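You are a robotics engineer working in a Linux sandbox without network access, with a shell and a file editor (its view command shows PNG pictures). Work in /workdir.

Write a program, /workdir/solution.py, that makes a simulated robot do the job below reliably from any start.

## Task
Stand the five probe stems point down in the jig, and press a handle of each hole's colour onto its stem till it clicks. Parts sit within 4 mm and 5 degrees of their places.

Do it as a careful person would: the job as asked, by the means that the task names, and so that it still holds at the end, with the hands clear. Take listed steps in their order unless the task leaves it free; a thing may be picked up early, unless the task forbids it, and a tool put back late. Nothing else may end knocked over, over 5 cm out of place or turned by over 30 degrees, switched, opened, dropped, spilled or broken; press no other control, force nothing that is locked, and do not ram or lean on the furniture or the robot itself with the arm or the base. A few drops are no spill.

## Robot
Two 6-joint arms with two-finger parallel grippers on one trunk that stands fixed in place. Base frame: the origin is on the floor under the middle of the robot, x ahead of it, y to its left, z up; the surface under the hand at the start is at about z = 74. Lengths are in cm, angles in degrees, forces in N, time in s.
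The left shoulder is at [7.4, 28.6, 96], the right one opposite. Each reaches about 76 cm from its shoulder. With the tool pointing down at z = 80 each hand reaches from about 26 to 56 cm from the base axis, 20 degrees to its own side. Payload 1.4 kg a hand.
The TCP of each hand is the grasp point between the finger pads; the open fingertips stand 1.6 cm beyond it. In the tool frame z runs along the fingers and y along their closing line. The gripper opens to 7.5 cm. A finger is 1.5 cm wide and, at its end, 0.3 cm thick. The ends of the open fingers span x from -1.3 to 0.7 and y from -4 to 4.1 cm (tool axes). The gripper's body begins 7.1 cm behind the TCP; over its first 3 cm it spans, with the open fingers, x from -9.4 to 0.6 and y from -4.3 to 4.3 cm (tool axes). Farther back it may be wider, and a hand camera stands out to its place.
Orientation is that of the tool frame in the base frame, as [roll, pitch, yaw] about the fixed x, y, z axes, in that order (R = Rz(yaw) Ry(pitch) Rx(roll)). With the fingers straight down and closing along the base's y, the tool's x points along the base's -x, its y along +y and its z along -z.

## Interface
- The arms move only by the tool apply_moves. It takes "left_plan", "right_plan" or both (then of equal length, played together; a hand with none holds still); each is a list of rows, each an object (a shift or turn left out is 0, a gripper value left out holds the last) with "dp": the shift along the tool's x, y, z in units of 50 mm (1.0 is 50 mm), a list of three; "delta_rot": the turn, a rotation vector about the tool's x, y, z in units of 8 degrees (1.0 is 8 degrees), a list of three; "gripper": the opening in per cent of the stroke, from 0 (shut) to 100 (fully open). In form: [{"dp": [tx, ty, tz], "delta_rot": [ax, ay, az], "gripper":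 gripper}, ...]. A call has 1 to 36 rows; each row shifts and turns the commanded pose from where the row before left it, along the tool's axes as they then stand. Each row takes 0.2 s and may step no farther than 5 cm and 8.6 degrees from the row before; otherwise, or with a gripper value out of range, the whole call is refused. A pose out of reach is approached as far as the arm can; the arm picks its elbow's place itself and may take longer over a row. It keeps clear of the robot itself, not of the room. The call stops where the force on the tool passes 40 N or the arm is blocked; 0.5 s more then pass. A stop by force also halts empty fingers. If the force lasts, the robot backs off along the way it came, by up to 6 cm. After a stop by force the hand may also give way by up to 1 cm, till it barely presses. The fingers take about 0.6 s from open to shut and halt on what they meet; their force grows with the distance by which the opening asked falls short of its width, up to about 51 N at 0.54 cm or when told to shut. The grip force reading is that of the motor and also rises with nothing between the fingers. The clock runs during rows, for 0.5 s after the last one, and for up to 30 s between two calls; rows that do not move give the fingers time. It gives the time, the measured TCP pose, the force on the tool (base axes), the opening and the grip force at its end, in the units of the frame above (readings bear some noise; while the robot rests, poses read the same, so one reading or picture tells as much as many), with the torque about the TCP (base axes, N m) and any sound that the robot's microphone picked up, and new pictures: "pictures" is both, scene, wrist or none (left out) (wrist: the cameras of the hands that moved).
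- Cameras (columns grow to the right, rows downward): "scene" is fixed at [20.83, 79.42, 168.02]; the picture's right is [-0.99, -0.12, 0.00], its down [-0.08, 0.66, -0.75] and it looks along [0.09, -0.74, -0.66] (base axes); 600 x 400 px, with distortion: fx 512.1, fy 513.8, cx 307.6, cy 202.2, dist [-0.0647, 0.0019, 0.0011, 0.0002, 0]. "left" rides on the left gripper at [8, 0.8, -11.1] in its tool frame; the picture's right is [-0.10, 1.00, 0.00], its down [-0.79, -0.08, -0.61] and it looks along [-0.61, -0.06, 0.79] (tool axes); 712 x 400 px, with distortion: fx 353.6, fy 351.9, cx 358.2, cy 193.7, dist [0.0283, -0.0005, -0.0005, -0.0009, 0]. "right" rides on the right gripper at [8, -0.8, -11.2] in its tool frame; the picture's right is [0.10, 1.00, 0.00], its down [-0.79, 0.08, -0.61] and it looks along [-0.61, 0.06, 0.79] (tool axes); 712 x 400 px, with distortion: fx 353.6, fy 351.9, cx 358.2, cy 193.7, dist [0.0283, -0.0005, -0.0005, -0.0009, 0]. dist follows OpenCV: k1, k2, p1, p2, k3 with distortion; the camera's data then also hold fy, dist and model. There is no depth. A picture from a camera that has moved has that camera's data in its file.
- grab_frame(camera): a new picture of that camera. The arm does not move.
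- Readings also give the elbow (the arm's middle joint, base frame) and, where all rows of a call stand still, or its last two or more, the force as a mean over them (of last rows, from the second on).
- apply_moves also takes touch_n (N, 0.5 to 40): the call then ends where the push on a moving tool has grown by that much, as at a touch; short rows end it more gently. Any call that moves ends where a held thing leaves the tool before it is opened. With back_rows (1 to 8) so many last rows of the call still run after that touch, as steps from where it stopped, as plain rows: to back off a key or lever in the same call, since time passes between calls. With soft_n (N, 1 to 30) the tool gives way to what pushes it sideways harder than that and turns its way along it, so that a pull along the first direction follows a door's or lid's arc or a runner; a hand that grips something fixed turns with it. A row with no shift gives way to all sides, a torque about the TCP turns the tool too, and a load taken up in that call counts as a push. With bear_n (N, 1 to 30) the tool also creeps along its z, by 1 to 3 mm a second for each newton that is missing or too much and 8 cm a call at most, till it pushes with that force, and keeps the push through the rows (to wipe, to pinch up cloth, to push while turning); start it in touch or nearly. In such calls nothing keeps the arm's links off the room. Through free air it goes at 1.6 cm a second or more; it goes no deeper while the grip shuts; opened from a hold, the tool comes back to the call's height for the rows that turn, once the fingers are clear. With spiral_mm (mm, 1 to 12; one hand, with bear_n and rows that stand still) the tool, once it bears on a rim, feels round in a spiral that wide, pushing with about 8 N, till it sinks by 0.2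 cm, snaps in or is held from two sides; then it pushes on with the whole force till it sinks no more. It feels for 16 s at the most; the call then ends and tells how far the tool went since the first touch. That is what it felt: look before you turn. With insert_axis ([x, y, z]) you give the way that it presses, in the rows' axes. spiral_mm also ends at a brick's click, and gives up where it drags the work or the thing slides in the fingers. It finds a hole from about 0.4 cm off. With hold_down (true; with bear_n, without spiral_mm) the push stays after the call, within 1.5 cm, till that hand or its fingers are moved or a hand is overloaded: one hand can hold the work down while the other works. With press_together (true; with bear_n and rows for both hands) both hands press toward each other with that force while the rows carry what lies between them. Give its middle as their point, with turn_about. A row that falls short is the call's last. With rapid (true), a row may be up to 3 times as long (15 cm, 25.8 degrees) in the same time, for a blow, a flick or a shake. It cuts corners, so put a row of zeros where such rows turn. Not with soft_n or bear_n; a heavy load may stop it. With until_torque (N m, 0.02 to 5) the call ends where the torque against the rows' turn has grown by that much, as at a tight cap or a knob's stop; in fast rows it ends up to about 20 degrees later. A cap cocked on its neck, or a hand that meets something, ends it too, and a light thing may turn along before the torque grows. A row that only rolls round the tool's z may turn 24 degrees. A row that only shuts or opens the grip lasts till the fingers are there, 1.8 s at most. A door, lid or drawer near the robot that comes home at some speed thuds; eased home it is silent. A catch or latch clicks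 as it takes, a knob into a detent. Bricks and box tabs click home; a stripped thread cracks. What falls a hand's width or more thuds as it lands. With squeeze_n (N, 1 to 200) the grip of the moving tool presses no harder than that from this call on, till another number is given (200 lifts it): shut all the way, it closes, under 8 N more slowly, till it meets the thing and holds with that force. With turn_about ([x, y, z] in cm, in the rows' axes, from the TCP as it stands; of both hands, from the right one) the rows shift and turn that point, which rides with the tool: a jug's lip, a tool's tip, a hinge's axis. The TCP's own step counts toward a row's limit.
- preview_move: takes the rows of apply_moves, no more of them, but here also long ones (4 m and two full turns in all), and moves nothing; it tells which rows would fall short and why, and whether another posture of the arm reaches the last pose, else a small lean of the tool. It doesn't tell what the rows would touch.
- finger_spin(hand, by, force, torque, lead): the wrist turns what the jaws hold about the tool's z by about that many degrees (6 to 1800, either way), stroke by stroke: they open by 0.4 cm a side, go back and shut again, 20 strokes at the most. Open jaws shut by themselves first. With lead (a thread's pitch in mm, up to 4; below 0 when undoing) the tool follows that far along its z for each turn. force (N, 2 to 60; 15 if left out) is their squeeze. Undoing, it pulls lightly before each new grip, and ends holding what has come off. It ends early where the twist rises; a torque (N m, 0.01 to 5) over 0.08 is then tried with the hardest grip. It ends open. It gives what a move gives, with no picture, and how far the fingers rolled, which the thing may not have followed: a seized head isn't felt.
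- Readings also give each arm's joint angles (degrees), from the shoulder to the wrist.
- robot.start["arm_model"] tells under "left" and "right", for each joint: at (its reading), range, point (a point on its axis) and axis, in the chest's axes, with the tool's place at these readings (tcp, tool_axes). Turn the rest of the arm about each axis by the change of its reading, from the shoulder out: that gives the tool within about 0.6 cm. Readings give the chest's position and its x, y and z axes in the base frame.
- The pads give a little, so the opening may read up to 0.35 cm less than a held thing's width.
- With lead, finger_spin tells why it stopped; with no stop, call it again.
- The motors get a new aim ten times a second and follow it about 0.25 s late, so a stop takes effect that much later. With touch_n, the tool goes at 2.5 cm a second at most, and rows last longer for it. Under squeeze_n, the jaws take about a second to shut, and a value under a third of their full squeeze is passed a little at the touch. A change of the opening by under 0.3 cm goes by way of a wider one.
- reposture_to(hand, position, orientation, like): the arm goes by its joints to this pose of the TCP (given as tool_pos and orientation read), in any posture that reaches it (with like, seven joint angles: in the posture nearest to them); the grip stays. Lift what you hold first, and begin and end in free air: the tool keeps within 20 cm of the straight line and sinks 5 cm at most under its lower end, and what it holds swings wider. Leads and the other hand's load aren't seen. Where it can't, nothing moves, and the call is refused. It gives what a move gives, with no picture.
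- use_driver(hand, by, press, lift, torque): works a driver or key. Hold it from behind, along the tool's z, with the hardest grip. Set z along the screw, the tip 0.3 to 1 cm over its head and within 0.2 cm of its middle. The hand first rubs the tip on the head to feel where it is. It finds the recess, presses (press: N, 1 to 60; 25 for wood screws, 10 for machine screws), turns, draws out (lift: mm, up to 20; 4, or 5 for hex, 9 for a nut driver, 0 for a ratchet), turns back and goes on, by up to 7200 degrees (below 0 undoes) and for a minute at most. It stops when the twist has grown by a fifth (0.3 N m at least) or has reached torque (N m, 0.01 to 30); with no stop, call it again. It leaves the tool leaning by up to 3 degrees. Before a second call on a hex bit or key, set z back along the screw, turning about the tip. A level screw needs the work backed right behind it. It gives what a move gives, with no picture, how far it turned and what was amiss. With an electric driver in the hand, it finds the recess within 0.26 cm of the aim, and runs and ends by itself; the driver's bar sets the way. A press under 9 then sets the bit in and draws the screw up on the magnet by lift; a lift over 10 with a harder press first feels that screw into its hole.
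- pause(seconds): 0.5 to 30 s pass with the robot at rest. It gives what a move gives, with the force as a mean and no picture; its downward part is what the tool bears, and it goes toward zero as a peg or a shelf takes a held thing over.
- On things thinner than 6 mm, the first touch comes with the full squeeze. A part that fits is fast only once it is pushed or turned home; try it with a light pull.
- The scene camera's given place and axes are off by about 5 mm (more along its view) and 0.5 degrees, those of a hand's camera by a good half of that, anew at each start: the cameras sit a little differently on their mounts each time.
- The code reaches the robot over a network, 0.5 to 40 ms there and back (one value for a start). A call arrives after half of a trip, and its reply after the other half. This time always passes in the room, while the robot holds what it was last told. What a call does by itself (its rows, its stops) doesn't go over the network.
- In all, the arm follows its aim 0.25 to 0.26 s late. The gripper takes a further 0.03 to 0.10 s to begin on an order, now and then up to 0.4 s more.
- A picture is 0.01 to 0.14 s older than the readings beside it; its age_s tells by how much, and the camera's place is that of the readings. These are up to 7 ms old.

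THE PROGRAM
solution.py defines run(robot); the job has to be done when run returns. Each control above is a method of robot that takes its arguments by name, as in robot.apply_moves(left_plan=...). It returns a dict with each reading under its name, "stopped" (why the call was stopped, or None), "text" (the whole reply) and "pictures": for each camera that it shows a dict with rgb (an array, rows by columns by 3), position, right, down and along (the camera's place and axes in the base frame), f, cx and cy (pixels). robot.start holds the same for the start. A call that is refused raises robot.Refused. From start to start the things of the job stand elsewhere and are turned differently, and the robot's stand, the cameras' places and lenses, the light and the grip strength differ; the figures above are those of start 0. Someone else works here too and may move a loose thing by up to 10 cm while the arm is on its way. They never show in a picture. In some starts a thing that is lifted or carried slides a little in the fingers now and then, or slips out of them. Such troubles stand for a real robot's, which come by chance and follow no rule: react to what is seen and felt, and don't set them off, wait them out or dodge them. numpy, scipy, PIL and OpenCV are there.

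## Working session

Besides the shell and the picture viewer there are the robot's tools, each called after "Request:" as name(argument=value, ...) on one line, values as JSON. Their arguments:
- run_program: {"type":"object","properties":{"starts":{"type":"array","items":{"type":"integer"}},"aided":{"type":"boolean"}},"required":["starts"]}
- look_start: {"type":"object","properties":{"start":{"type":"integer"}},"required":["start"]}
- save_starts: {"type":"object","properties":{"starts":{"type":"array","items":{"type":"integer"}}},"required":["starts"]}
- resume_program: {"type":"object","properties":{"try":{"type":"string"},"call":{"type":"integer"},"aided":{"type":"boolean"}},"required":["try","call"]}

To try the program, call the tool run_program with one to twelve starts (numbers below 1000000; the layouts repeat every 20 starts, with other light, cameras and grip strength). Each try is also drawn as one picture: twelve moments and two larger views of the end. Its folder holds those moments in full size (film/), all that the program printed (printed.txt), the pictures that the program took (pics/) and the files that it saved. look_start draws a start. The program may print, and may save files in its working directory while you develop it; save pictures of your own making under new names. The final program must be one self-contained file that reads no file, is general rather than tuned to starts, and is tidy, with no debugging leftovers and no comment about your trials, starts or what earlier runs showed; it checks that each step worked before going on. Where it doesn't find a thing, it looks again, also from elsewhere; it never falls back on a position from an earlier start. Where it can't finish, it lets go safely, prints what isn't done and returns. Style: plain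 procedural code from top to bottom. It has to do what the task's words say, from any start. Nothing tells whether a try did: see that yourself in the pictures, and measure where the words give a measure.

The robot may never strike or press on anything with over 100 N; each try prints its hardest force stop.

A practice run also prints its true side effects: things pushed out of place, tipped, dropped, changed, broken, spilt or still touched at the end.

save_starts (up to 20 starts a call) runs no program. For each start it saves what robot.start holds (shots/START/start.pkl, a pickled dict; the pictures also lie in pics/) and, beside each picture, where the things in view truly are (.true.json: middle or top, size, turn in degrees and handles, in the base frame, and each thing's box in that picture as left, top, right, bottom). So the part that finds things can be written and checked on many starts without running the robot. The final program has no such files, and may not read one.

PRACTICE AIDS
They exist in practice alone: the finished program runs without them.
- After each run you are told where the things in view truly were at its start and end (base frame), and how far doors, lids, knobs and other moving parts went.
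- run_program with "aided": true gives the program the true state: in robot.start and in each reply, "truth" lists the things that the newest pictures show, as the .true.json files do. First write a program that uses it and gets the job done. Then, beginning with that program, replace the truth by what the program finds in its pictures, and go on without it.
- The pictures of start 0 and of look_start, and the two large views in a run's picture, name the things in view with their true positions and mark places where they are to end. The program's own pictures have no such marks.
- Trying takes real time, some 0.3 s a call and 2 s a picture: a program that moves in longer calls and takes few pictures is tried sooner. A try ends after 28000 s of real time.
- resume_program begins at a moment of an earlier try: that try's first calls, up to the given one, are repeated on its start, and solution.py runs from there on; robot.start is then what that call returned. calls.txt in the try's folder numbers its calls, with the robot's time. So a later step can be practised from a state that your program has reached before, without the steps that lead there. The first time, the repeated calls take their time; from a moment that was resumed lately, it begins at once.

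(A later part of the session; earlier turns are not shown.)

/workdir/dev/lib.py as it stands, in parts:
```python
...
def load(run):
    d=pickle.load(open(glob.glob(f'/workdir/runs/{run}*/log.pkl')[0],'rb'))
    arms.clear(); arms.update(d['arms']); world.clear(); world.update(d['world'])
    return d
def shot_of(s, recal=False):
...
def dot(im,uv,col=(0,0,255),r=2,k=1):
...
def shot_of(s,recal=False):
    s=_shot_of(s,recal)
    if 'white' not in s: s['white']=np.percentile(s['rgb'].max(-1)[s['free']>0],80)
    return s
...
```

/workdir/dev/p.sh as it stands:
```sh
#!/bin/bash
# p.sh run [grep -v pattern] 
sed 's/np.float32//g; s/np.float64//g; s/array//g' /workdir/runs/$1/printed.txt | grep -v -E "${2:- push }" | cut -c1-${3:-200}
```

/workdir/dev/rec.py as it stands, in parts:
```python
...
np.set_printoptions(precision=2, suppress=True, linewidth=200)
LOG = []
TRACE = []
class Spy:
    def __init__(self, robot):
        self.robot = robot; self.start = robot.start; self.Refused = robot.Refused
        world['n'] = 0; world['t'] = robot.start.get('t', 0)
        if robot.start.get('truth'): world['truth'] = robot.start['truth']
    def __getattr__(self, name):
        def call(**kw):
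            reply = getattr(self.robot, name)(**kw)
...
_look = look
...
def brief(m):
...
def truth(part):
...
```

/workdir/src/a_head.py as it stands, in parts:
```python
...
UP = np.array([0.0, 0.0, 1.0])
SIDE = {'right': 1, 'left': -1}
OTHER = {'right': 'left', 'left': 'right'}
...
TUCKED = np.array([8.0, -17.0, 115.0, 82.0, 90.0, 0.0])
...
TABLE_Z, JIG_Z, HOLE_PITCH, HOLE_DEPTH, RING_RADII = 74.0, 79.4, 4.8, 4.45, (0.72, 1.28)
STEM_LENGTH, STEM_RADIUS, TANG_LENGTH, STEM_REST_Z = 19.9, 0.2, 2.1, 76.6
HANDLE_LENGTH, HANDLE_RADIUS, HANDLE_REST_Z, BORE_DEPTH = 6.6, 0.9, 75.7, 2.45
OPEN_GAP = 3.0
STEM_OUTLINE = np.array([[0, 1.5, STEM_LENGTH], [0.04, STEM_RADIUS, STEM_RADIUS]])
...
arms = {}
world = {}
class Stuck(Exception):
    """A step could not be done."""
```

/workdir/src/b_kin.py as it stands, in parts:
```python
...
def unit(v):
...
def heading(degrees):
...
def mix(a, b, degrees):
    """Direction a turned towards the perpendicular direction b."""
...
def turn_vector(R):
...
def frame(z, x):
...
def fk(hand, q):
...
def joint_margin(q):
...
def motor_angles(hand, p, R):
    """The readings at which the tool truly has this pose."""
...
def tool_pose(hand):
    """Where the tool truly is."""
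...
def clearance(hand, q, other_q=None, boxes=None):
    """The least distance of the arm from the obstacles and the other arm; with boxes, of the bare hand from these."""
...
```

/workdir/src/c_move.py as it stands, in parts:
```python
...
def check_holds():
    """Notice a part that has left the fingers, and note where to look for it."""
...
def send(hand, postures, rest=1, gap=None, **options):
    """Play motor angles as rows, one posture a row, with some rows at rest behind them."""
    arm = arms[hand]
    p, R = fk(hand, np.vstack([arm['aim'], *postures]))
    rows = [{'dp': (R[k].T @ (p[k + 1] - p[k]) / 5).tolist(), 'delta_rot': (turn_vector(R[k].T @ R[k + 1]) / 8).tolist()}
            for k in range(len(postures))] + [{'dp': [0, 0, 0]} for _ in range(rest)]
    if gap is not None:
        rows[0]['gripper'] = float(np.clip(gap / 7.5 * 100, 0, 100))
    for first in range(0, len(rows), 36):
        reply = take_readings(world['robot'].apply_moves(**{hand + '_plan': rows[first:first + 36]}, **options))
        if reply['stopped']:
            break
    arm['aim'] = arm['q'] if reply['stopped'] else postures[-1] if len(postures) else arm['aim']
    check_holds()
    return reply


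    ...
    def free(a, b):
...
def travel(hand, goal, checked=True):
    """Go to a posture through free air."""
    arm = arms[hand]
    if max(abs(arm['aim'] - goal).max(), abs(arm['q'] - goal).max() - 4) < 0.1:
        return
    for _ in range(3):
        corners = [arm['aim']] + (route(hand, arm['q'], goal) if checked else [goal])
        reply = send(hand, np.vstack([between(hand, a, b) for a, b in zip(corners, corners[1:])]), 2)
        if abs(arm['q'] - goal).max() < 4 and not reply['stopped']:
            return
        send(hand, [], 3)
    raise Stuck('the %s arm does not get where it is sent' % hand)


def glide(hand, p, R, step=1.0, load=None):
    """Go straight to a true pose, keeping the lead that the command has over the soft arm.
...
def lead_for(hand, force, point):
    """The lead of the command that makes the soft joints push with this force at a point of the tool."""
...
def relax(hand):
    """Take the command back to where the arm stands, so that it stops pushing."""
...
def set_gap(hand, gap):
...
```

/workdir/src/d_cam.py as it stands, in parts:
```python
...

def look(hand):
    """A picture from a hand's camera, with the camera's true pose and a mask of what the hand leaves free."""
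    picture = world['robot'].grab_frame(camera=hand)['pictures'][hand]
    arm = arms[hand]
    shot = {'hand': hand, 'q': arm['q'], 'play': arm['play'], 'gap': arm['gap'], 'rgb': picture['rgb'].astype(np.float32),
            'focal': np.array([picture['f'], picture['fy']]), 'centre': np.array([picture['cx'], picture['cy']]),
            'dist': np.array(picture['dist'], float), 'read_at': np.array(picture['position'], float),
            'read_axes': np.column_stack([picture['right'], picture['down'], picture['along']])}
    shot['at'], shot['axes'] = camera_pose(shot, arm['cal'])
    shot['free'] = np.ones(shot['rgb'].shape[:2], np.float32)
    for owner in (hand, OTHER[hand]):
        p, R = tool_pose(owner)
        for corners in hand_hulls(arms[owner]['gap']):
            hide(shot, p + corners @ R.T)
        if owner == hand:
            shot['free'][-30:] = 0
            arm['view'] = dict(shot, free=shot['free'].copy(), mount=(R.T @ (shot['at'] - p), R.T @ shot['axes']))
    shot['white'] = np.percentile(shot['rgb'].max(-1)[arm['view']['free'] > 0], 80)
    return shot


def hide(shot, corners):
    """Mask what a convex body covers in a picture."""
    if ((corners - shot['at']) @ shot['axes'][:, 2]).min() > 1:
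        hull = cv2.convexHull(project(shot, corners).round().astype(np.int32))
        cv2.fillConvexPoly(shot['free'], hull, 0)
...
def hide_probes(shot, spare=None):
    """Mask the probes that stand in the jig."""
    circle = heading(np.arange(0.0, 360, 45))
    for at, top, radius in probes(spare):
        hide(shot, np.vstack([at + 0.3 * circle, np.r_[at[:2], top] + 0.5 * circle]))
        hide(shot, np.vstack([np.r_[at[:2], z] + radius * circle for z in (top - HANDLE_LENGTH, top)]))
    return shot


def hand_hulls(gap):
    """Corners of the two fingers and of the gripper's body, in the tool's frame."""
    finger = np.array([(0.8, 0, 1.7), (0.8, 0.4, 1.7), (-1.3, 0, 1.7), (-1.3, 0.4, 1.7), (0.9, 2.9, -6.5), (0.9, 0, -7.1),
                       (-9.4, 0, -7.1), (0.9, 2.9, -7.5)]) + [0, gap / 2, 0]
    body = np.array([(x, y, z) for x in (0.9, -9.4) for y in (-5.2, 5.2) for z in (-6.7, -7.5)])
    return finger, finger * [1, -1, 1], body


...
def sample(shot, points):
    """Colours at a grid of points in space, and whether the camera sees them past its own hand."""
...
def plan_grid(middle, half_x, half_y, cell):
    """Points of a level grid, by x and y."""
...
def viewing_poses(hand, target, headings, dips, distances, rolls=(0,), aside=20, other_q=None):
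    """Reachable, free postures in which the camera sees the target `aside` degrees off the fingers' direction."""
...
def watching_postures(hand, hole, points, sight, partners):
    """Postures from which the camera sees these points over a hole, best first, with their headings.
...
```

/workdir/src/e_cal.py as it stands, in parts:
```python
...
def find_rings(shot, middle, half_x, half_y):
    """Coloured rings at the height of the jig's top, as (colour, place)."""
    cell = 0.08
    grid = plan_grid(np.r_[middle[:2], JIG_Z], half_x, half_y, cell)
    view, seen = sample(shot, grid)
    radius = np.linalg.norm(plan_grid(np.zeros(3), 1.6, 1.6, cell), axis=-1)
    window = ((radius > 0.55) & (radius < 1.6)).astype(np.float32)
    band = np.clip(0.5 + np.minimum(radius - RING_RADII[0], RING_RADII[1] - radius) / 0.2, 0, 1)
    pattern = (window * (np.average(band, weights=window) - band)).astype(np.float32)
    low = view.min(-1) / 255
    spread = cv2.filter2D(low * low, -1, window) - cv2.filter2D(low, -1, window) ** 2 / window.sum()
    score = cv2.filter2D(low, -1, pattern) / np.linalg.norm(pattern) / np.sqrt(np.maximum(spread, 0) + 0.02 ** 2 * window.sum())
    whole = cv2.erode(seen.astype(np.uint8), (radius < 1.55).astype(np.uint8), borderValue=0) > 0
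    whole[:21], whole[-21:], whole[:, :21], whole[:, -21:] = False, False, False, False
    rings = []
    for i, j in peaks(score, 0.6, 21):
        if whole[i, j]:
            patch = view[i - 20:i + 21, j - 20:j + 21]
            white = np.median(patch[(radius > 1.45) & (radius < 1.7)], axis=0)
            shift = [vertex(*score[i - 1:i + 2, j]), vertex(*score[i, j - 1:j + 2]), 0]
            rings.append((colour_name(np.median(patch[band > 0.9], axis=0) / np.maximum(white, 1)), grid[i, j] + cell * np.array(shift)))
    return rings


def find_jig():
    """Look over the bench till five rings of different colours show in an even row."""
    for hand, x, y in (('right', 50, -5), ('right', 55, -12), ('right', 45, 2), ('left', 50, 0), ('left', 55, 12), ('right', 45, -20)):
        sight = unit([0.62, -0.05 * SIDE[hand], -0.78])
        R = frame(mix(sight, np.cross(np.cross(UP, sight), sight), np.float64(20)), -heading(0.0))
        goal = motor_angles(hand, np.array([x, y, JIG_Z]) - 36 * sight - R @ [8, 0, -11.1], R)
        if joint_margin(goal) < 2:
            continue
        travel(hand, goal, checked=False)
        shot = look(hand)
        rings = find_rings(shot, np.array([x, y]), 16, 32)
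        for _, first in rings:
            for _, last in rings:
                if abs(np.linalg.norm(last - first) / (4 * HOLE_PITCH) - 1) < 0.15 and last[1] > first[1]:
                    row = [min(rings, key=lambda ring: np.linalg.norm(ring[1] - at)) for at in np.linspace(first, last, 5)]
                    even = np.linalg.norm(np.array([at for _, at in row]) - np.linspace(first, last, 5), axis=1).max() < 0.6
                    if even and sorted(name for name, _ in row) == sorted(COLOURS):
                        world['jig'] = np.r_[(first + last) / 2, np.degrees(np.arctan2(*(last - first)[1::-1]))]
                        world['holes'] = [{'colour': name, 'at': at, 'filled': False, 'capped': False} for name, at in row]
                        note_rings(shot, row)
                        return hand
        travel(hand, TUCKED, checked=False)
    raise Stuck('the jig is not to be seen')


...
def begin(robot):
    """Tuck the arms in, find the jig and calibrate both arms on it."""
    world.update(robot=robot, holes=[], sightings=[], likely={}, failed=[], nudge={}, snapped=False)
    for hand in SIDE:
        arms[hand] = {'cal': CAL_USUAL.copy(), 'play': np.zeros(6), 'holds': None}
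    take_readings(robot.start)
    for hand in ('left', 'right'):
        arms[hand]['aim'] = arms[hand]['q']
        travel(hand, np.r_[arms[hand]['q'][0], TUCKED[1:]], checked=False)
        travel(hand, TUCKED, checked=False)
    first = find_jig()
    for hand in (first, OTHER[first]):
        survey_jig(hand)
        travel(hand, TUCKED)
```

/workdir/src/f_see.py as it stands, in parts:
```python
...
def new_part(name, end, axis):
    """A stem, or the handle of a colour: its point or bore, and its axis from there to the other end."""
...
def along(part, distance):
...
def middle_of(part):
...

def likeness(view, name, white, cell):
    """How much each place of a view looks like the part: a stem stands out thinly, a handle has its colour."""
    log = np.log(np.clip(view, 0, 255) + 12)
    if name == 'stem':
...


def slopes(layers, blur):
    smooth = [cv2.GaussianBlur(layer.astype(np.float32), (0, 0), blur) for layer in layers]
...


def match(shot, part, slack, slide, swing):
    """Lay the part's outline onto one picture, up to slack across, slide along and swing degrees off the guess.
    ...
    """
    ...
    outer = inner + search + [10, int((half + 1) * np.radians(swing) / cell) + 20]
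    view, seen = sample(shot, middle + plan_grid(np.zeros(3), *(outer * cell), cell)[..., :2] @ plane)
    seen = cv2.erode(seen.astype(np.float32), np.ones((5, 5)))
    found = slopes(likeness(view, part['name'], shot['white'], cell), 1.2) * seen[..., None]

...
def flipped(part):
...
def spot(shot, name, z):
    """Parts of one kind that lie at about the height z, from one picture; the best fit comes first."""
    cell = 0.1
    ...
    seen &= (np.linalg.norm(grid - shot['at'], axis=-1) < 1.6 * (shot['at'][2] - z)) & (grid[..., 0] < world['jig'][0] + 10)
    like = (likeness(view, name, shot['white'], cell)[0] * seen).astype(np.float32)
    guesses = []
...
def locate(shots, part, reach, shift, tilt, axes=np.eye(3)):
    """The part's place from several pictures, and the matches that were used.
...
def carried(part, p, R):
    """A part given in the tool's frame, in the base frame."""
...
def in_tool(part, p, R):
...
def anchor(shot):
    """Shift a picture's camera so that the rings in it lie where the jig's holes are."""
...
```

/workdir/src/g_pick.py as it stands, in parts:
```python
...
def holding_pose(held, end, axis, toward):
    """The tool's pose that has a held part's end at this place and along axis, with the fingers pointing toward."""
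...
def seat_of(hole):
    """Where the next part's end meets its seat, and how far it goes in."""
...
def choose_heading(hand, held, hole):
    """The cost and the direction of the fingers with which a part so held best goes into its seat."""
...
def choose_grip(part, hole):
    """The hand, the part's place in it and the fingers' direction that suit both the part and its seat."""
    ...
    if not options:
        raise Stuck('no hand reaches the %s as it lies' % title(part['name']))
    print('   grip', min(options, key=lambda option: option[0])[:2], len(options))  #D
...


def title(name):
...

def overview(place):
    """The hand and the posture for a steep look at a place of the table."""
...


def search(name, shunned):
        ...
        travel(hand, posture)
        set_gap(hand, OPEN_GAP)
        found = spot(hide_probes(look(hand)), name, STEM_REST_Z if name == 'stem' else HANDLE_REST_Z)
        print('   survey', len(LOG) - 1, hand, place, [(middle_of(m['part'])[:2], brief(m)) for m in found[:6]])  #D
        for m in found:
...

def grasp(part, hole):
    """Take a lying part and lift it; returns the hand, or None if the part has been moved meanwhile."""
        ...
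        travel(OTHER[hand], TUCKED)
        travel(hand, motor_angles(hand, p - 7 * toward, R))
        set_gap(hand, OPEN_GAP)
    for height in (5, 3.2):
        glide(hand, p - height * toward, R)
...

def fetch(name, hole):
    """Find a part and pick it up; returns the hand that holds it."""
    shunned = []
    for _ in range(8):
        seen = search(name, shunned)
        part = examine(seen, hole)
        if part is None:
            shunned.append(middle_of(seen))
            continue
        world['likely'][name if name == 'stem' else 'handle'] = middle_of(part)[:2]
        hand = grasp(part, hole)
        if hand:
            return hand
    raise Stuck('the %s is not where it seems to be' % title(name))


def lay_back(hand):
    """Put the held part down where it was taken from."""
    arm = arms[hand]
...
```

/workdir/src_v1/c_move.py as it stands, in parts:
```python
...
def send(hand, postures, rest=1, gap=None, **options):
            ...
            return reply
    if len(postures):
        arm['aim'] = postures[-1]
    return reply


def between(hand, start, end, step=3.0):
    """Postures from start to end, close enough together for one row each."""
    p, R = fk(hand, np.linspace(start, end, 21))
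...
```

View /workdir/v/a.png

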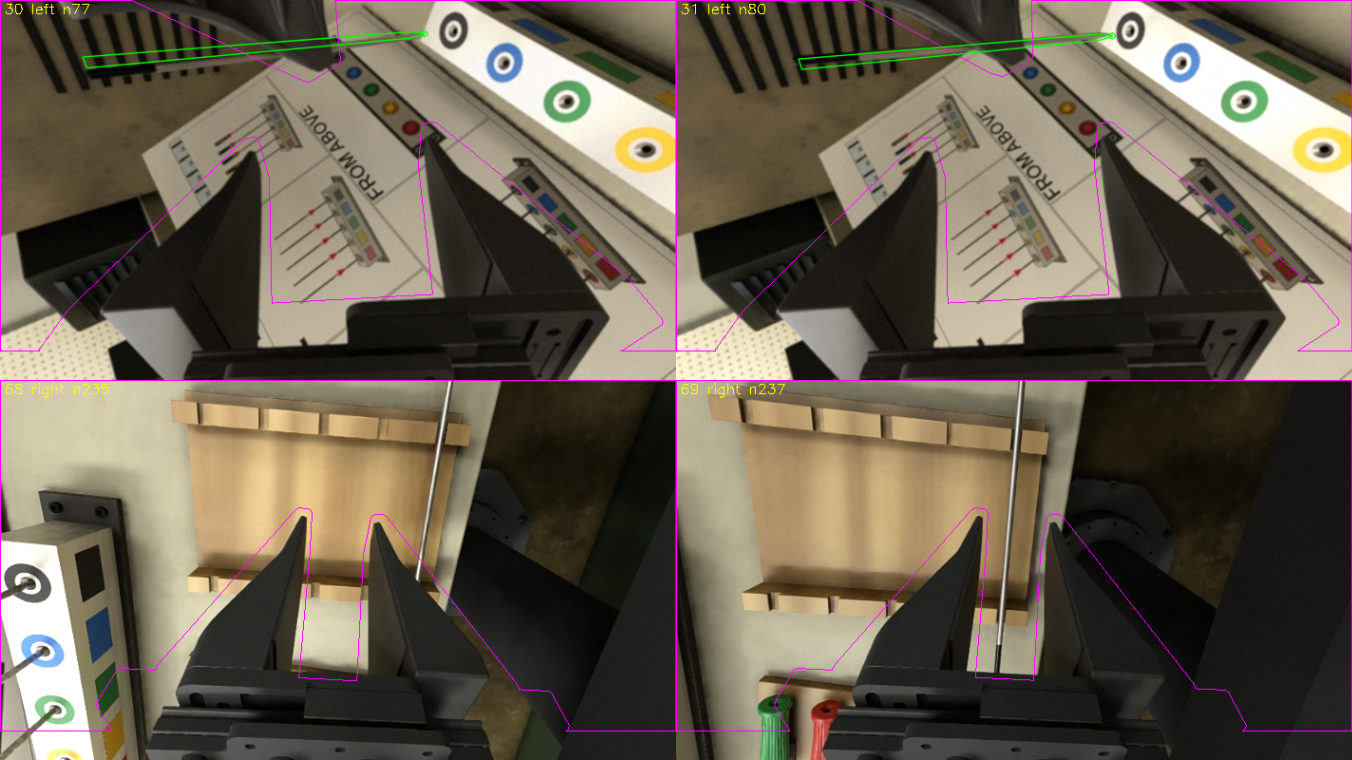

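```bash
cd /workdir; rm -rf src_v2; cp -r src src_v2; python3 - <<'EOF'
import re
def sub(path, old, new, count=1):
    s=open(path).read()
    assert old in s, (path, old)
    open(path,'w').write(s.replace(old,new,count))

# ---- moving
sub('src/c_move.py', """    arm['aim'] = arm['q'] if reply['stopped'] else postures[-1] if len(postures) else arm['aim']
    check_holds()
""", """    if len(postures):
        arm['aim'] = postures[-1]
    if reply['stopped']:
        for each in arms.values():
            each['aim'] = each['q']
    check_holds()
""")
sub('src/c_move.py', """    if max(abs(arm['aim'] - goal).max(), abs(arm['q'] - goal).max() - 4) < 0.1:
        return
""", """    if max(abs(arm['aim'] - goal).max(), abs(arm['q'] - goal).max() - 7) < 0.1:
        return
""")
sub('src/c_move.py', "if abs(arm['q'] - goal).max() < 4 and not reply['stopped']:", "if abs(arm['q'] - goal).max() < 7 and not reply['stopped']:")

# ---- cameras
sub('src/d_cam.py', '''def look(hand):
    """A picture from a hand's camera, with the camera's true pose and a mask of what the hand leaves free."""
''', '''def look(hand, empty=None):
    """A picture from a hand's camera, with the camera's true pose and a mask of what the hands leave free.

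    empty is an earlier picture from the same place, taken before the other hand came into it.
    """
''')
sub('src/d_cam.py', """    for owner in (hand, OTHER[hand]):
        p, R = tool_pose(owner)
        for corners in hand_hulls(arms[owner]['gap']):
            hide(shot, p + corners @ R.T)
        if owner == hand:
            shot['free'][-30:] = 0
            arm['view'] = dict(shot, free=shot['free'].copy(), mount=(R.T @ (shot['at'] - p), R.T @ shot['axes']))
    shot['white'] = np.percentile(shot['rgb'].max(-1)[arm['view']['free'] > 0], 80)
    return shot
""", """    shot['free'][-30:] = 0
    hide_hand(shot, hand)
    p, R = tool_pose(hand)
    arm['view'] = dict(shot, free=shot['free'].copy(), mount=(R.T @ (shot['at'] - p), R.T @ shot['axes']))
    shot['white'] = np.percentile(shot['rgb'].max(-1)[shot['free'] > 0], 80)
    if empty:
        shot.update(empty=empty, at=empty['at'], axes=empty['axes'], white=empty['white'])
    hide_hand(shot, OTHER[hand])
    return shot
""")
sub('src/d_cam.py', '''def hand_hulls(gap):
    """Corners of the two fingers and of the gripper's body, in the tool's frame."""
''', '''def hide_hand(shot, hand):
    """Mask the two fingers and the gripper's body."""
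    p, R = tool_pose(hand)
''')
sub('src/d_cam.py', "+ [0, gap / 2, 0]", "+ [0, arms[hand]['gap'] / 2, 0]")
sub('src/d_cam.py', "    return finger, finger * [1, -1, 1], body\n", "    for corners in (finger, finger * [1, -1, 1], body):\n        hide(shot, p + corners @ R.T)\n")

# ---- seeing
s=open('src/f_see.py').read()
a=s.index('def likeness'); b=s.index('def slopes')
s=s[:a]+'''def likeness(shot, grid, name, cell):
    """How much each point of a grid looks like the part, and whether it is seen.

    A stem stands out thinly and has a dark tang, a handle has its colour; what the empty scene shows too does not count.
    """
    view, seen = sample(shot, grid)
    log = np.log(view + 12)
    red, green, blue = np.moveaxis(log, -1, 0)
    if name == 'stem':
        off = log - (cv2.medianBlur((log * 45).astype(np.uint8), int(0.7 / cell) * 2 + 1) + 0.5) / 45
        layers = [np.linalg.norm(off, axis=-1) / 0.5, -off.max(-1) / 0.9]
    else:
        layers = [{'red': (red - np.maximum(green, blue) - 0.5) / 0.5,
                   'yellow': np.minimum((green - blue - 0.55) / 0.5, (green - red + 0.55) / 0.2),
                   'green': (green - np.maximum(red, blue) - 0.05) / 0.4,
                   'blue': np.minimum((blue - red - 0.1) / 0.7, (blue - green + 0.05) / 0.2),
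                   'black': np.minimum((0.62 - view.max(-1) / shot['white']) / 0.3, (0.9 - np.ptp(log, axis=-1)) / 0.5)}[name]]
    if 'empty' in shot:
        change = cv2.GaussianBlur(log - np.log(sample(shot['empty'], grid)[0] + 12), (0, 0), 1)
        layers = [np.minimum(layer, (np.linalg.norm(change, axis=-1) - 0.08) / 0.25) for layer in layers]
    return np.clip(layers, 0, 1), seen


'''+s[b:]
s=s.replace("""    view, seen = sample(shot, middle + plan_grid(np.zeros(3), *(outer * cell), cell)[..., :2] @ plane)
""","""    layers, seen = likeness(shot, middle + plan_grid(np.zeros(3), *(outer * cell), cell)[..., :2] @ plane, part['name'], cell)
""").replace("found = slopes(likeness(view, part['name'], shot['white'], cell), 1.2)","found = slopes(layers, 1.2)")
s=s.replace("""    view, seen = sample(shot, grid)
    seen &= (np.linalg""","""    layers, seen = likeness(shot, grid, name, cell)
    seen &= (np.linalg""").replace("like = (likeness(view, name, shot['white'], cell)[0] * seen)","like = (layers[0] * seen)")
open('src/f_see.py','w').write(s.rstrip('\n')+'\n')
sub('src/e_cal.py', "'filled': False, 'capped': False}", "'filled': False, 'capped': False, 'clicked': False}")
sub('src/e_cal.py', "likely={}, failed=[], nudge={}, snapped=False", "seen=[], likely={}, failed=[], snapped=False")
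EOF
python3 - <<'EOF'
s=open('/workdir/src/g_pick.py').read()
a=s.index('def overview'); b=s.index('def grasp')
s=s[:a]+'''def resting_heights(name):
    """The heights of a part's axis where it is laid out, and on the bare table."""
    return (STEM_REST_Z, TABLE_Z + STEM_RADIUS) if name == 'stem' else (HANDLE_REST_Z, TABLE_Z + HANDLE_RADIUS)


def survey(place, names):
    """Look down on a place of the table and note the parts of these kinds that lie in view."""
    options = []
    for hand in SIDE:
        bearing = np.degrees(np.arctan2(place[1] + 30 * SIDE[hand], place[0]))
        q, choice = viewing_poses(hand, np.r_[place, TABLE_Z + 2], np.arange(-60, 61, 15), (55, 65, 75, 85), (30, 36), (0,), 30, TUCKED)
        cost = (abs(choice[:, 0]) / 5 + abs(choice[:, 1] - 75) / 2 - choice[:, 2] / 2 + np.maximum(15 - joint_margin(q), 0) / 2
                + abs(bearing) / 3 + 5 * (abs(arms[OTHER[hand]]['q'] - TUCKED).max() > 7))
        options += [(cost.min(), hand, q[np.argmin(cost)])] if len(q) else []
    if not options:
        return
    _, hand, posture = min(options, key=lambda option: option[0])
    travel(OTHER[hand], TUCKED)
    set_gap(hand, WIDE_GAP)
    travel(hand, posture)
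    shot = hide_probes(look(hand))
    for name in names:
        found = spot(shot, name, resting_heights(name)[0])
        print('   survey', len(LOG) - 1, hand, place, name, [(middle_of(m['part'])[:2], brief(m)) for m in found[:7]])  #D
        for m in found[::-1]:
            if m['share'] > 0.6 and m['fit'] > 0.3 and m['end_fit'] > 0.18:
                world['seen'] = [m] + [old for old in world['seen'] if not same_place(old['part'], m['part'])]


def same_place(a, b):
    return a['name'] == b['name'] and np.linalg.norm(middle_of(a) - middle_of(b)) < 1.8


def candidates(name):
    """The parts of a kind that have been seen, the clear ones first; looks over more of the table when they run out."""
    likely = world['likely'].get(name, world['jig'][:2] + [-15, -12 if name == 'stem' else 12])
    places = [np.array([x, y]) for x in world['jig'][0] + np.arange(-26, 7, 10) for y in np.arange(-36, 37, 12)]
    places = [likely] + sorted((place for place in places if np.linalg.norm(place - likely) > 4), key=lambda place: np.linalg.norm(place - likely))
    wanted = [name] if name == 'stem' else [hole['colour'] for hole in world['holes'] if not hole['capped']]
    tried = []
    for looks, place in enumerate(places + [None]):
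        while True:
            fresh = [m for m in world['seen'] if m['part']['name'] == name and (m['fit'] > 0.45 or looks > 3)
                     and sum(same_place(m['part'], old) for old in tried) < 2]
            if not fresh:
                break
            best = max(fresh, key=lambda m: m['fit'] * m['share'])
            world['seen'] = [m for m in world['seen'] if m is not best]
            tried.append(best['part'])
            yield best['part']
        if place is not None:
            survey(place, wanted)


def examine(part, hole):
    """Fix a lying part's place from two near views; None if it is not where it was seen."""
    (hand, _, _), held, toward = choose_grip(part, hole)
    p, R = holding_pose(held, part['end'], part['axis'], toward)
    sides = motor_angles(hand, p - 8 * toward + np.outer((6, -6, 4, -4), R[:, 1]), R)
    travel(OTHER[hand], TUCKED)
    set_gap(hand, OPEN_GAP)
    ease = np.minimum(np.minimum(joint_margin(sides) / 2, clearance(hand, sides)), [3.2, 3.2, 3, 3])
    shots = []
    for posture in [sides[np.argmax(ease)]] * int(ease.max() > 0.5) + [motor_angles(hand, p - 7 * toward, R)]:
        travel(hand, posture)
        shots.append(hide_probes(look(hand)))
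    both = [locate(shots, guess, (1.3, 1.8, 7), (2, 2, 2), (10, 10, 10)) for guess in (part, flipped(part))]
    scores = [sum(m['fit'] * m['share'] for m in matches) for _, matches in both]
    part, matches = both[int(scores[1] > 1.15 * scores[0])]
    print('   examine', len(LOG) - 1, hand, middle_of(part), part['axis'], [[brief(m) for m in ms] for _, ms in both]); truth(part)  #D
    if len(matches) < len(shots) or min(m['fit'] for m in matches) < 0.3:
        return None
    height = middle_of(part)[2]
    level = min(resting_heights(part['name']), key=lambda level: abs(height - level))
    if abs(height - level) < 0.85 and abs(part['axis'][2]) * part['length'] < 0.8:
        part = new_part(part['name'], np.r_[part['end'][:2], level], part['axis'] * [1, 1, 0])
        return locate(shots[-1:], part, (0.5, 0.6, 2), (1, 1, 0.02), (5, 5, 0.1))[0]
    return part if TABLE_Z - 1 < height < JIG_Z + 3 else None


'''+s[b:]
a=s.index('def fetch'); b=s.index('def lay_back')
s=s[:a]+'''def fetch(name, hole):
    """Find a part and pick it up; returns the hand that holds it."""
    why = 'no %s is to be seen' % title(name)
    for seen in candidates(name):
        try:
            part = examine(seen, hole)
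            if part:
                world['likely'][name] = middle_of(part)[:2]
                hand = grasp(part, hole)
                if hand:
                    return hand
        except OutOfReach:
            why = 'no hand reaches the %s as it lies' % title(name)
            print('   unreachable', middle_of(seen), seen['axis'])  #D
    raise Stuck(why)


'''+s[b:]
s=s.replace("""        raise Stuck('no hand reaches the %s as it lies' % title(part['name']))""","        raise OutOfReach")
s=s.replace("""        travel(hand, motor_angles(hand, p - 7 * toward, R))
        set_gap(hand, OPEN_GAP)
    for height in (5, 3.2):""","""        set_gap(hand, OPEN_GAP)
        travel(hand, motor_angles(hand, p - 7 * toward, R))
    for height in (5, 3.2):""")
open('/workdir/src/g_pick.py','w').write(s)
s=open('/workdir/src/a_head.py').read()
s=s.replace("OPEN_GAP = 3.0","OPEN_GAP, WIDE_GAP = 3.0, 7.5").replace('''    """A step could not be done."""
''','''    """A step could not be done."""


class OutOfReach(Exception):
    """No hand can take a part as it lies."""
''')
open('/workdir/src/a_head.py','w').write(s)
EOF
cat > src/h_fit.py <<'EOF'


# ---------------------------------------------------------------- fitting a held part to its seat

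def held_part(hand):
    return carried(arms[hand]['holds'], *tool_pose(hand))


def placed_part(name, hole):
    """A part in its final place at a hole."""
    depth = HOLE_DEPTH if name == 'stem' else HOLE_DEPTH + BORE_DEPTH - STEM_LENGTH
    return new_part(name, hole['at'] - depth * UP, UP)


def move_end(hand, end, toward, step=0.35, load=None):
    """Bring the held part's end to a place, with the part upright."""
    return glide(hand, *holding_pose(arms[hand]['holds'], end, UP, toward), step, load)


def shows(shot, hole, name):
    """How far above its final place a picture shows this part at a hole; None if it does not show it."""
    part = placed_part(name, hole)
    hide_probes(shot, hole)
    if name == 'stem':
        hide(shot, np.vstack([hole['at'] + CIRCLE, hole['at'] - 5 * UP + CIRCLE]))
    m = match(shot, part, 0.8, 2.2, 3)
    proud = (m['part']['end'] - part['end'])[2]
    print('   shows', len(LOG) - 1, name, hole['colour'], brief(m), 'off %.2f' % proud)  #D
    return proud if m['fit'] > 0.3 and m['share'] > 0.3 and (name != 'stem' or abs(proud) < 1.3) else None


def inspect(hole, name):
    """Look at a hole from up to three sides till the part shows there; returns what shows() tells."""
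    part = placed_part(name, hole)
    points = along(part, np.linspace(4.5 * (name == 'stem'), part['length'], 10))
    near = 'left' if hole['at'][1] > 0 else 'right'
    for hand, sight in ((near, 0), (OTHER[near], -30 * SIDE[near]), (near, 55 * SIDE[near])):
        travel(OTHER[hand], TUCKED)
        set_gap(hand, WIDE_GAP)
        travel(hand, watching_postures(hand, hole, points, sight, [TUCKED])[0][0])
        proud = shows(anchor(look(hand)), hole, name)
        if proud is not None:
            return proud
    return None


def measure(hand, hole, empty):
    """See with the other hand's camera how the part lies in the fingers; returns how far that was off, or None."""
    arm, pose, guess = arms[hand], tool_pose(hand), held_part(hand)
    shot = hide_probes(look(OTHER[hand], empty), hole)
    best, least = None, 0.25
    for reach in ((1.3, 1.3, 6), (2.2, 3.0, 24)):
        part, matches = locate([shot], guess, reach, (0.8, 0.02, 0.8), (8, 0.1, 8), pose[1])
        print('   measure', len(LOG) - 1, in_tool(part, *pose)['end'] - arm['holds']['end'], np.degrees(in_tool(part, *pose)['axis'] - arm['holds']['axis']), [brief(m) for m in matches])  #D
        if matches and matches[0]['fit'] > least:
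            best, least = part, matches[0]['fit'] + 0.15
        if least > 0.6:
            break
    if best is None:
        return None
    arm['holds'] = in_tool(best, *pose)
    return max(np.linalg.norm(best['end'] - guess['end']), 5 * np.linalg.norm(best['axis'] - guess['axis']))


def find_mouth(hand, hole, empty):
    """Where the held part has to go in: the hole, or the top of its stem as both cameras see it."""
    if not hole['filled']:
        return hole['at']
    shots = [hide_probes(look(OTHER[hand]), hole), hide_probes(look(hand), hole)]
    shots[0].update(at=empty['at'], axes=empty['axes'])
    for shot in shots:
        hide(shot, np.vstack([along(held_part(hand), s) + CIRCLE for s in (0, HANDLE_LENGTH)]))
    stem, matches = locate(shots, placed_part('stem', hole), (0.6, 0.7, 2), (0.12, 0.12, 0.8), (0.8, 0.8, 0.8))
    print('   stem', len(LOG) - 1, along(stem, STEM_LENGTH) - seat_of(hole)[0], [(m['hand'], brief(m)) for m in matches])  #D
    return along(stem, STEM_LENGTH)


def line_up(hand, hole, toward, empty):
    """Bring the held part close over its seat, till two looks at it agree; returns the seat's mouth, or None."""
    mouth = seat_of(hole)[0]
    for looks, heights in enumerate(((3.8, 3.1), (2.4, 1.8, 1.3), (2.4, 1.8, 1.3), (2.4, 1.8, 1.3))):
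        for height in heights:
            move_end(hand, mouth + height * UP, toward)
        change = measure(hand, hole, empty)
        if change is None:
            break
        if looks and change < 0.35:
            return find_mouth(hand, hole, empty)
    return None


def push_in(hand, mouth, toward, depth, most):
    """Lower the held part into the mouth of its seat; once it is in, push with up to most newtons. Returns how deep it got."""
    arm = arms[hand]
    world['snapped'] = False
    force, stuck, touched, deep = 0, False, False, (mouth - held_part(hand)['end'])[2]
    for _ in range(50):
        lead = fk(hand, np.array([arm['aim'], arm['q']]))
        spare = min(9 - np.linalg.norm(lead[0][0] - lead[0][1]), (18 - np.linalg.norm(turn_vector(lead[1][0].T @ lead[1][1]))) / 2)
        more = max(min(1.0 + force / 6, (most if deep > 0.8 else 2.0) - force, spare), 0) * stuck
        load = lead_for(hand, -more * UP, arm['holds']['end']) if touched else None
        reply = move_end(hand, mouth - (deep + 0.6 * (not stuck)) * UP, toward, load=load)
        gone = (mouth - held_part(hand)['end'])[2] - deep
        deep, force = deep + gone, force + more
        print('      push', world['n'], 'deep %.2f force %.1f' % (deep, force), 'off', (held_part(hand)['end'] - mouth)[:2], 'tilt', np.degrees(held_part(hand)['axis'])[:2], 'lead', arm['aim'] - arm['q'], 'F', arm['force'])  #D
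        if world['snapped'] or deep >= depth or reply['stopped'] or (stuck and more < 0.1 and gone < 0.05):
            break
        if stuck:
            force = max(force - 1.5 * max(gone - 0.1, 0), 0)
        stuck = gone < 0.25 and deep > -0.9
        touched = touched or stuck
    relax(hand)
    return deep


def let_go(hand):
    """Open the fingers at the seat and draw the hand back."""
    arm = arms[hand]
    stem = arm['holds']['name'] == 'stem'
    arm['holds'] = None
    set_gap(hand, 2.2 if stem else OPEN_GAP - 0.2)
    p, R = tool_pose(hand)
    glide(hand, p - 5 * unit(R[:, 2] * [1, 1, 0]) + (4 if stem else 1) * UP, R)


def mount(hand, hole):
    """Carry the held part over its seat, line it up under the other hand's camera, push it home and see that it stands."""
    arm, eye = arms[hand], OTHER[hand]
    name = arm['holds']['name']
    mouth, depth = seat_of(hole)
    heights = np.arange(0, 24, 1.5) if name == 'stem' else np.r_[-9:10:1.5, -1, 0.5, 1, 2]
    nudges = [(0, 0), (0, 0), (0.3, 0), (-0.3, 0), (0, 0.35), (0, -0.35), (0, 0), (0, 0.7), (0, -0.7)]
    used = []
    while nudges and len(used) < 4:
        cost, angle = choose_heading(hand, arm['holds'], hole)
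        if not np.isfinite(cost):
            break
        toward = heading(angle)
        p, R = holding_pose(arm['holds'], mouth, UP, toward)
        postures = motor_angles(hand, p + np.outer((2, 4.5, -depth), UP), R)
        travel(eye, TUCKED)
        travel(hand, TUCKED)
        set_gap(eye, WIDE_GAP)
        views, sights = watching_postures(eye, hole, mouth + np.outer(heights, UP), angle - 90 * SIDE[hand], [*postures, TUCKED])
        pick = np.argmin([sum(abs(sight - old) < 15 for old in used) for sight in sights])
        used.append(sights[pick])
        travel(eye, views[pick])
        empty = anchor(look(eye))
        travel(hand, postures[1])
        for _ in range(4):
            seen = line_up(hand, hole, toward, empty)
            if seen is not None:
                aim = seen + np.dot(nudges.pop(0), [toward, np.cross(UP, toward)])
                deep = push_in(hand, aim, toward, depth + 1.2 * hole['filled'], 14 if hole['filled'] else 3)
                print('   PUSHED', name, 'nudge', aim - seen, 'deep %.2f' % deep, world['snapped'])  #D
                if name != 'stem': look(eye, empty), look(hand)  #D
                if world['snapped'] or (0.9 < deep < depth + 1.2 if hole['filled'] else deep > 2):
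                    hole.update(filled=True, capped=name != 'stem', clicked=name != 'stem' and world['snapped'])
                    let_go(hand)
                    return shows(look(eye, empty), hole, name) is not None
            move_end(hand, held_part(hand)['end'] * [1, 1, 0] + (mouth[2] + 4.5) * UP, toward, 0.7)
            if seen is None or not nudges:
                break
    raise Stuck('the %s does not find its seat' % title(name))


def press_again(hole, proud, lean):
    """Take hold of a handle that sits on its stem but has not clicked, and push it home."""
    axis = -mix(heading(0.0), UP, lean)
    held = new_part(hole['colour'], 0.4 * UP - 3.3 * axis, axis)
    (cost, angle), hand = min((choose_heading(hand, held, hole), hand) for hand in SIDE)
    if not np.isfinite(cost):
        raise Stuck('no hand reaches the %s on its stem' % title(hole['colour']))
    toward = heading(angle)
    part = placed_part(hole['colour'], hole)
    part['end'] = along(part, max(proud, 0))
    p, R = holding_pose(held, part['end'], UP, toward)
    travel(OTHER[hand], TUCKED)
    set_gap(hand, OPEN_GAP + 0.4)
    travel(hand, motor_angles(hand, p - 5 * toward, R))
    glide(hand, p - 3.5 * toward, R)
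    part, _ = locate([hide_probes(look(hand), hole)], part, (0.8, 0.8, 3), (0.3, 0.6, 0.1), (0.5, 0.5, 0.5), frame(UP, toward))
    p, R = holding_pose(held, part['end'], UP, toward)
    for back in (2, 1, 0):
        glide(hand, p - back * toward, R)
    set_gap(hand, 0)
    arms[hand]['holds'] = held
    if arms[hand]['gap'] > HANDLE_RADIUS:
        push_in(hand, held_part(hand)['end'] + (BORE_DEPTH - max(proud, 0)) * UP, toward, BORE_DEPTH + 1.5, 14)
        hole['clicked'] = world['snapped']
    print('   AGAIN', hand, world['snapped'])  #D
    let_go(hand)


# ---------------------------------------------------------------- the job

def make_safe():
    """Back the hands off the work, put down what they hold and tuck the arms in."""
    for hand in sorted(SIDE, key=lambda hand: arms[hand]['holds'] is not None):
        for attempt in range(3):
            try:
                if attempt == 0 and clearance(hand, arms[hand]['q']) < 1.5:
                    relax(hand)
                    if not arms[hand]['holds']:
                        set_gap(hand, OPEN_GAP - 0.4)
                    p, R = tool_pose(hand)
                    glide(hand, p + (5 * UP if arms[hand]['holds'] else -5 * R[:, 2]), R)
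                if arms[hand]['holds']:
                    lay_back(hand)
                travel(hand, TUCKED)
                break
            except (Stuck, world['robot'].Refused) as trouble:
                print('While clearing the %s arm: %s.' % (hand, trouble))


def fit_part(name, hole):
    """Fetch a part and fit it at a hole; after a mishap, see what stands there and try anew."""
    state = 'filled' if name == 'stem' else 'capped'
    world['failed'], sure = [], True
    for attempt in range(7):
        try:
            print('==', name, hole['colour'], 'n', world['n'], 't', world['t'])  #D
            if not sure:
                hole[state] = True
                proud = inspect(hole, name)
                hole[state] = proud is not None or hole['clicked']
            if not hole[state]:
                sure = mount(fetch(name, hole), hole)
            elif name != 'stem' and not hole['clicked']:
                press_again(hole, proud, (20, 30, 10)[attempt % 3])
            else:
                return
            if sure and (name == 'stem' or hole['clicked']):
                return
        except (Stuck, world['robot'].Refused) as trouble:
            print('At the %s hole: %s.' % (hole['colour'], trouble))
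            make_safe()
        sure = False


def job(robot):
    try:
        begin(robot)
    except (Stuck, robot.Refused) as trouble:
        print('Nothing is done: %s.' % trouble)
        return
    for hole in world['holes']:
        fit_part('stem', hole)
    for hole in world['holes']:
        if hole['filled']:
            fit_part(hole['colour'], hole)
    make_safe()
    inspect(world['holes'][2], world['holes'][2]['colour'])
    for hole in world['holes']:
        if not hole['clicked']:
            lack = 'a click of its handle' if hole['capped'] else 'its handle' if hole['filled'] else 'its stem and handle'
            print('Not done: the %s hole lacks %s.' % (hole['colour'], lack))
EOF
python3 - <<'EOF'
s=open('/workdir/src/a_head.py').read()
s=s.replace("SIDE = {","CIRCLE = np.array([[np.cos(a), np.sin(a), 0] for a in np.radians(np.arange(0, 360, 45))])\nSIDE = {",1)
open('/workdir/src/a_head.py','w').write(s)
s=open('/workdir/src/d_cam.py').read()
s=s.replace("    circle = heading(np.arange(0.0, 360, 45))\n","").replace("* circle","* CIRCLE")
open('/workdir/src/d_cam.py','w').write(s)
s=open('/workdir/dev/rec.py').read()
s=s.replace("""def look(hand):
    s = _look(hand)
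    s['id'] = len(LOG)
    LOG.append(dict(s, rgb""","""def look(hand, empty=None):
    s = _look(hand, empty)
    s['id'] = len(LOG)
    LOG.append(dict(s, empty=empty['id'] if empty else None, rgb""")
s=s.replace("LOG = []\n","""LOG = []
_print = print
_out = open('log.txt', 'w')
def print(*a):
    text = ' '.join(str(x) for x in a).replace('np.float32', '').replace('np.float64', '').replace('array', '')
    _out.write(text + '\\n'); _out.flush()
    if text.startswith(('At the', 'Not', 'While', '   STOP')): _print(text[:150])
""",1)
open('/workdir/dev/rec.py','w').write(s)
s=open('/workdir/dev/lib.py').read()
s=s.replace("    arms.clear(); arms.update","    global D; D=d\n    arms.clear(); arms.update")
s=s.replace("    if 'white' not in s:","    if s.get('empty') is not None: s['empty']=shot_of(D['log'][s['empty']]); s['empty'].update(at=s['at'],axes=s['axes'])\n    else: s.pop('empty',None)\n    if 'white' not in s:")
open('/workdir/dev/lib.py','w').write(s)
EOF
sed -i 's/printed.txt/log.txt/' dev/p.sh; ./build.sh dev/full.py; cat dev/t15.py
```

```text
from lib import *
import io, contextlib, time
load('018')
L=pickle.load(open('lay.pkl','rb'))
for a in arms.values(): a.update(cal=CAL_USUAL.copy(),holds=None,gap=3.0,q=TUCKED,aim=TUCKED)
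world['failed']=[]
def quiet(f,*a):
    b=io.StringIO()
    with contextlib.redirect_stdout(b): r=f(*a)
    return r,b.getvalue().strip()
for k,l in L.items():
    js=[j for j in l['jig'] if j[0]=='scene'] or l['jig']
    if not js: print(k,'no jig'); continue
    jig=js[0][1]; world['jig']=np.r_[jig,JIG_Z,90]
    world['holes']=[dict(colour=c,at=at,filled=False,capped=False) for c,at in zip(('black','blue','green','yellow','red'),hole_places(world['jig']))]
    print(k,jig)
    def part_of(t,name):
        ax=heading(np.float64(t['yaw'])); ax=ax*np.sign(ax[1]); p=new_part(name,t['centre'],ax); p['end']=along(p,-p['length']/2); return p
    stems=[part_of(t,'stem') for t in l['things'] if t['name']=='probe stem']
    jobs=[(s,h) for s,h in zip(stems,world['holes'])]+[(part_of(t,h['colour']),h) for h in world['holes'] for t in l['things'] if t['name']==h['colour']+' handle']
    for part,hole in jobs:
        if part['name']=='stem' and len(sys.argv)>1: continue
        if part['name']!='stem':
            for h in world['holes']: h['filled']=True
        try:
            (key,held,toward),txt=quiet(choose_grip,part,hole); hand=key[0]
            cost,ang=choose_heading(hand,held,hole); mouth,depth=seat_of(hole)
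            p,R=holding_pose(held,mouth,UP,heading(ang)); posts=motor_angles(hand,p+np.outer((2,4.5,-depth),UP),R)
            arms[hand]['holds']=held
            heights = np.arange(0, 24, 1.5) if part['name'] == 'stem' else np.r_[-9:10:1.5, -1, 0.5, 1, 2]
            _,t2=quiet(watching_postures,OTHER[hand],hole,mouth+np.outer(heights,UP),ang-90*SIDE[hand],posts)
            print('   %-6s'%part['name'],middle_of(part)[:2],key[0],key[1],key[2],'c%.0f'%float(txt.split('(')[2].split(')')[0]),'psi',ang,'c%.0f'%cost,t2[6:70])
        except Stuck as e: print('   ',part['name'],middle_of(part),e)
        for a in arms.values(): a['holds']=None
        hole['filled' if part['name']=='stem' else 'capped']=True
```

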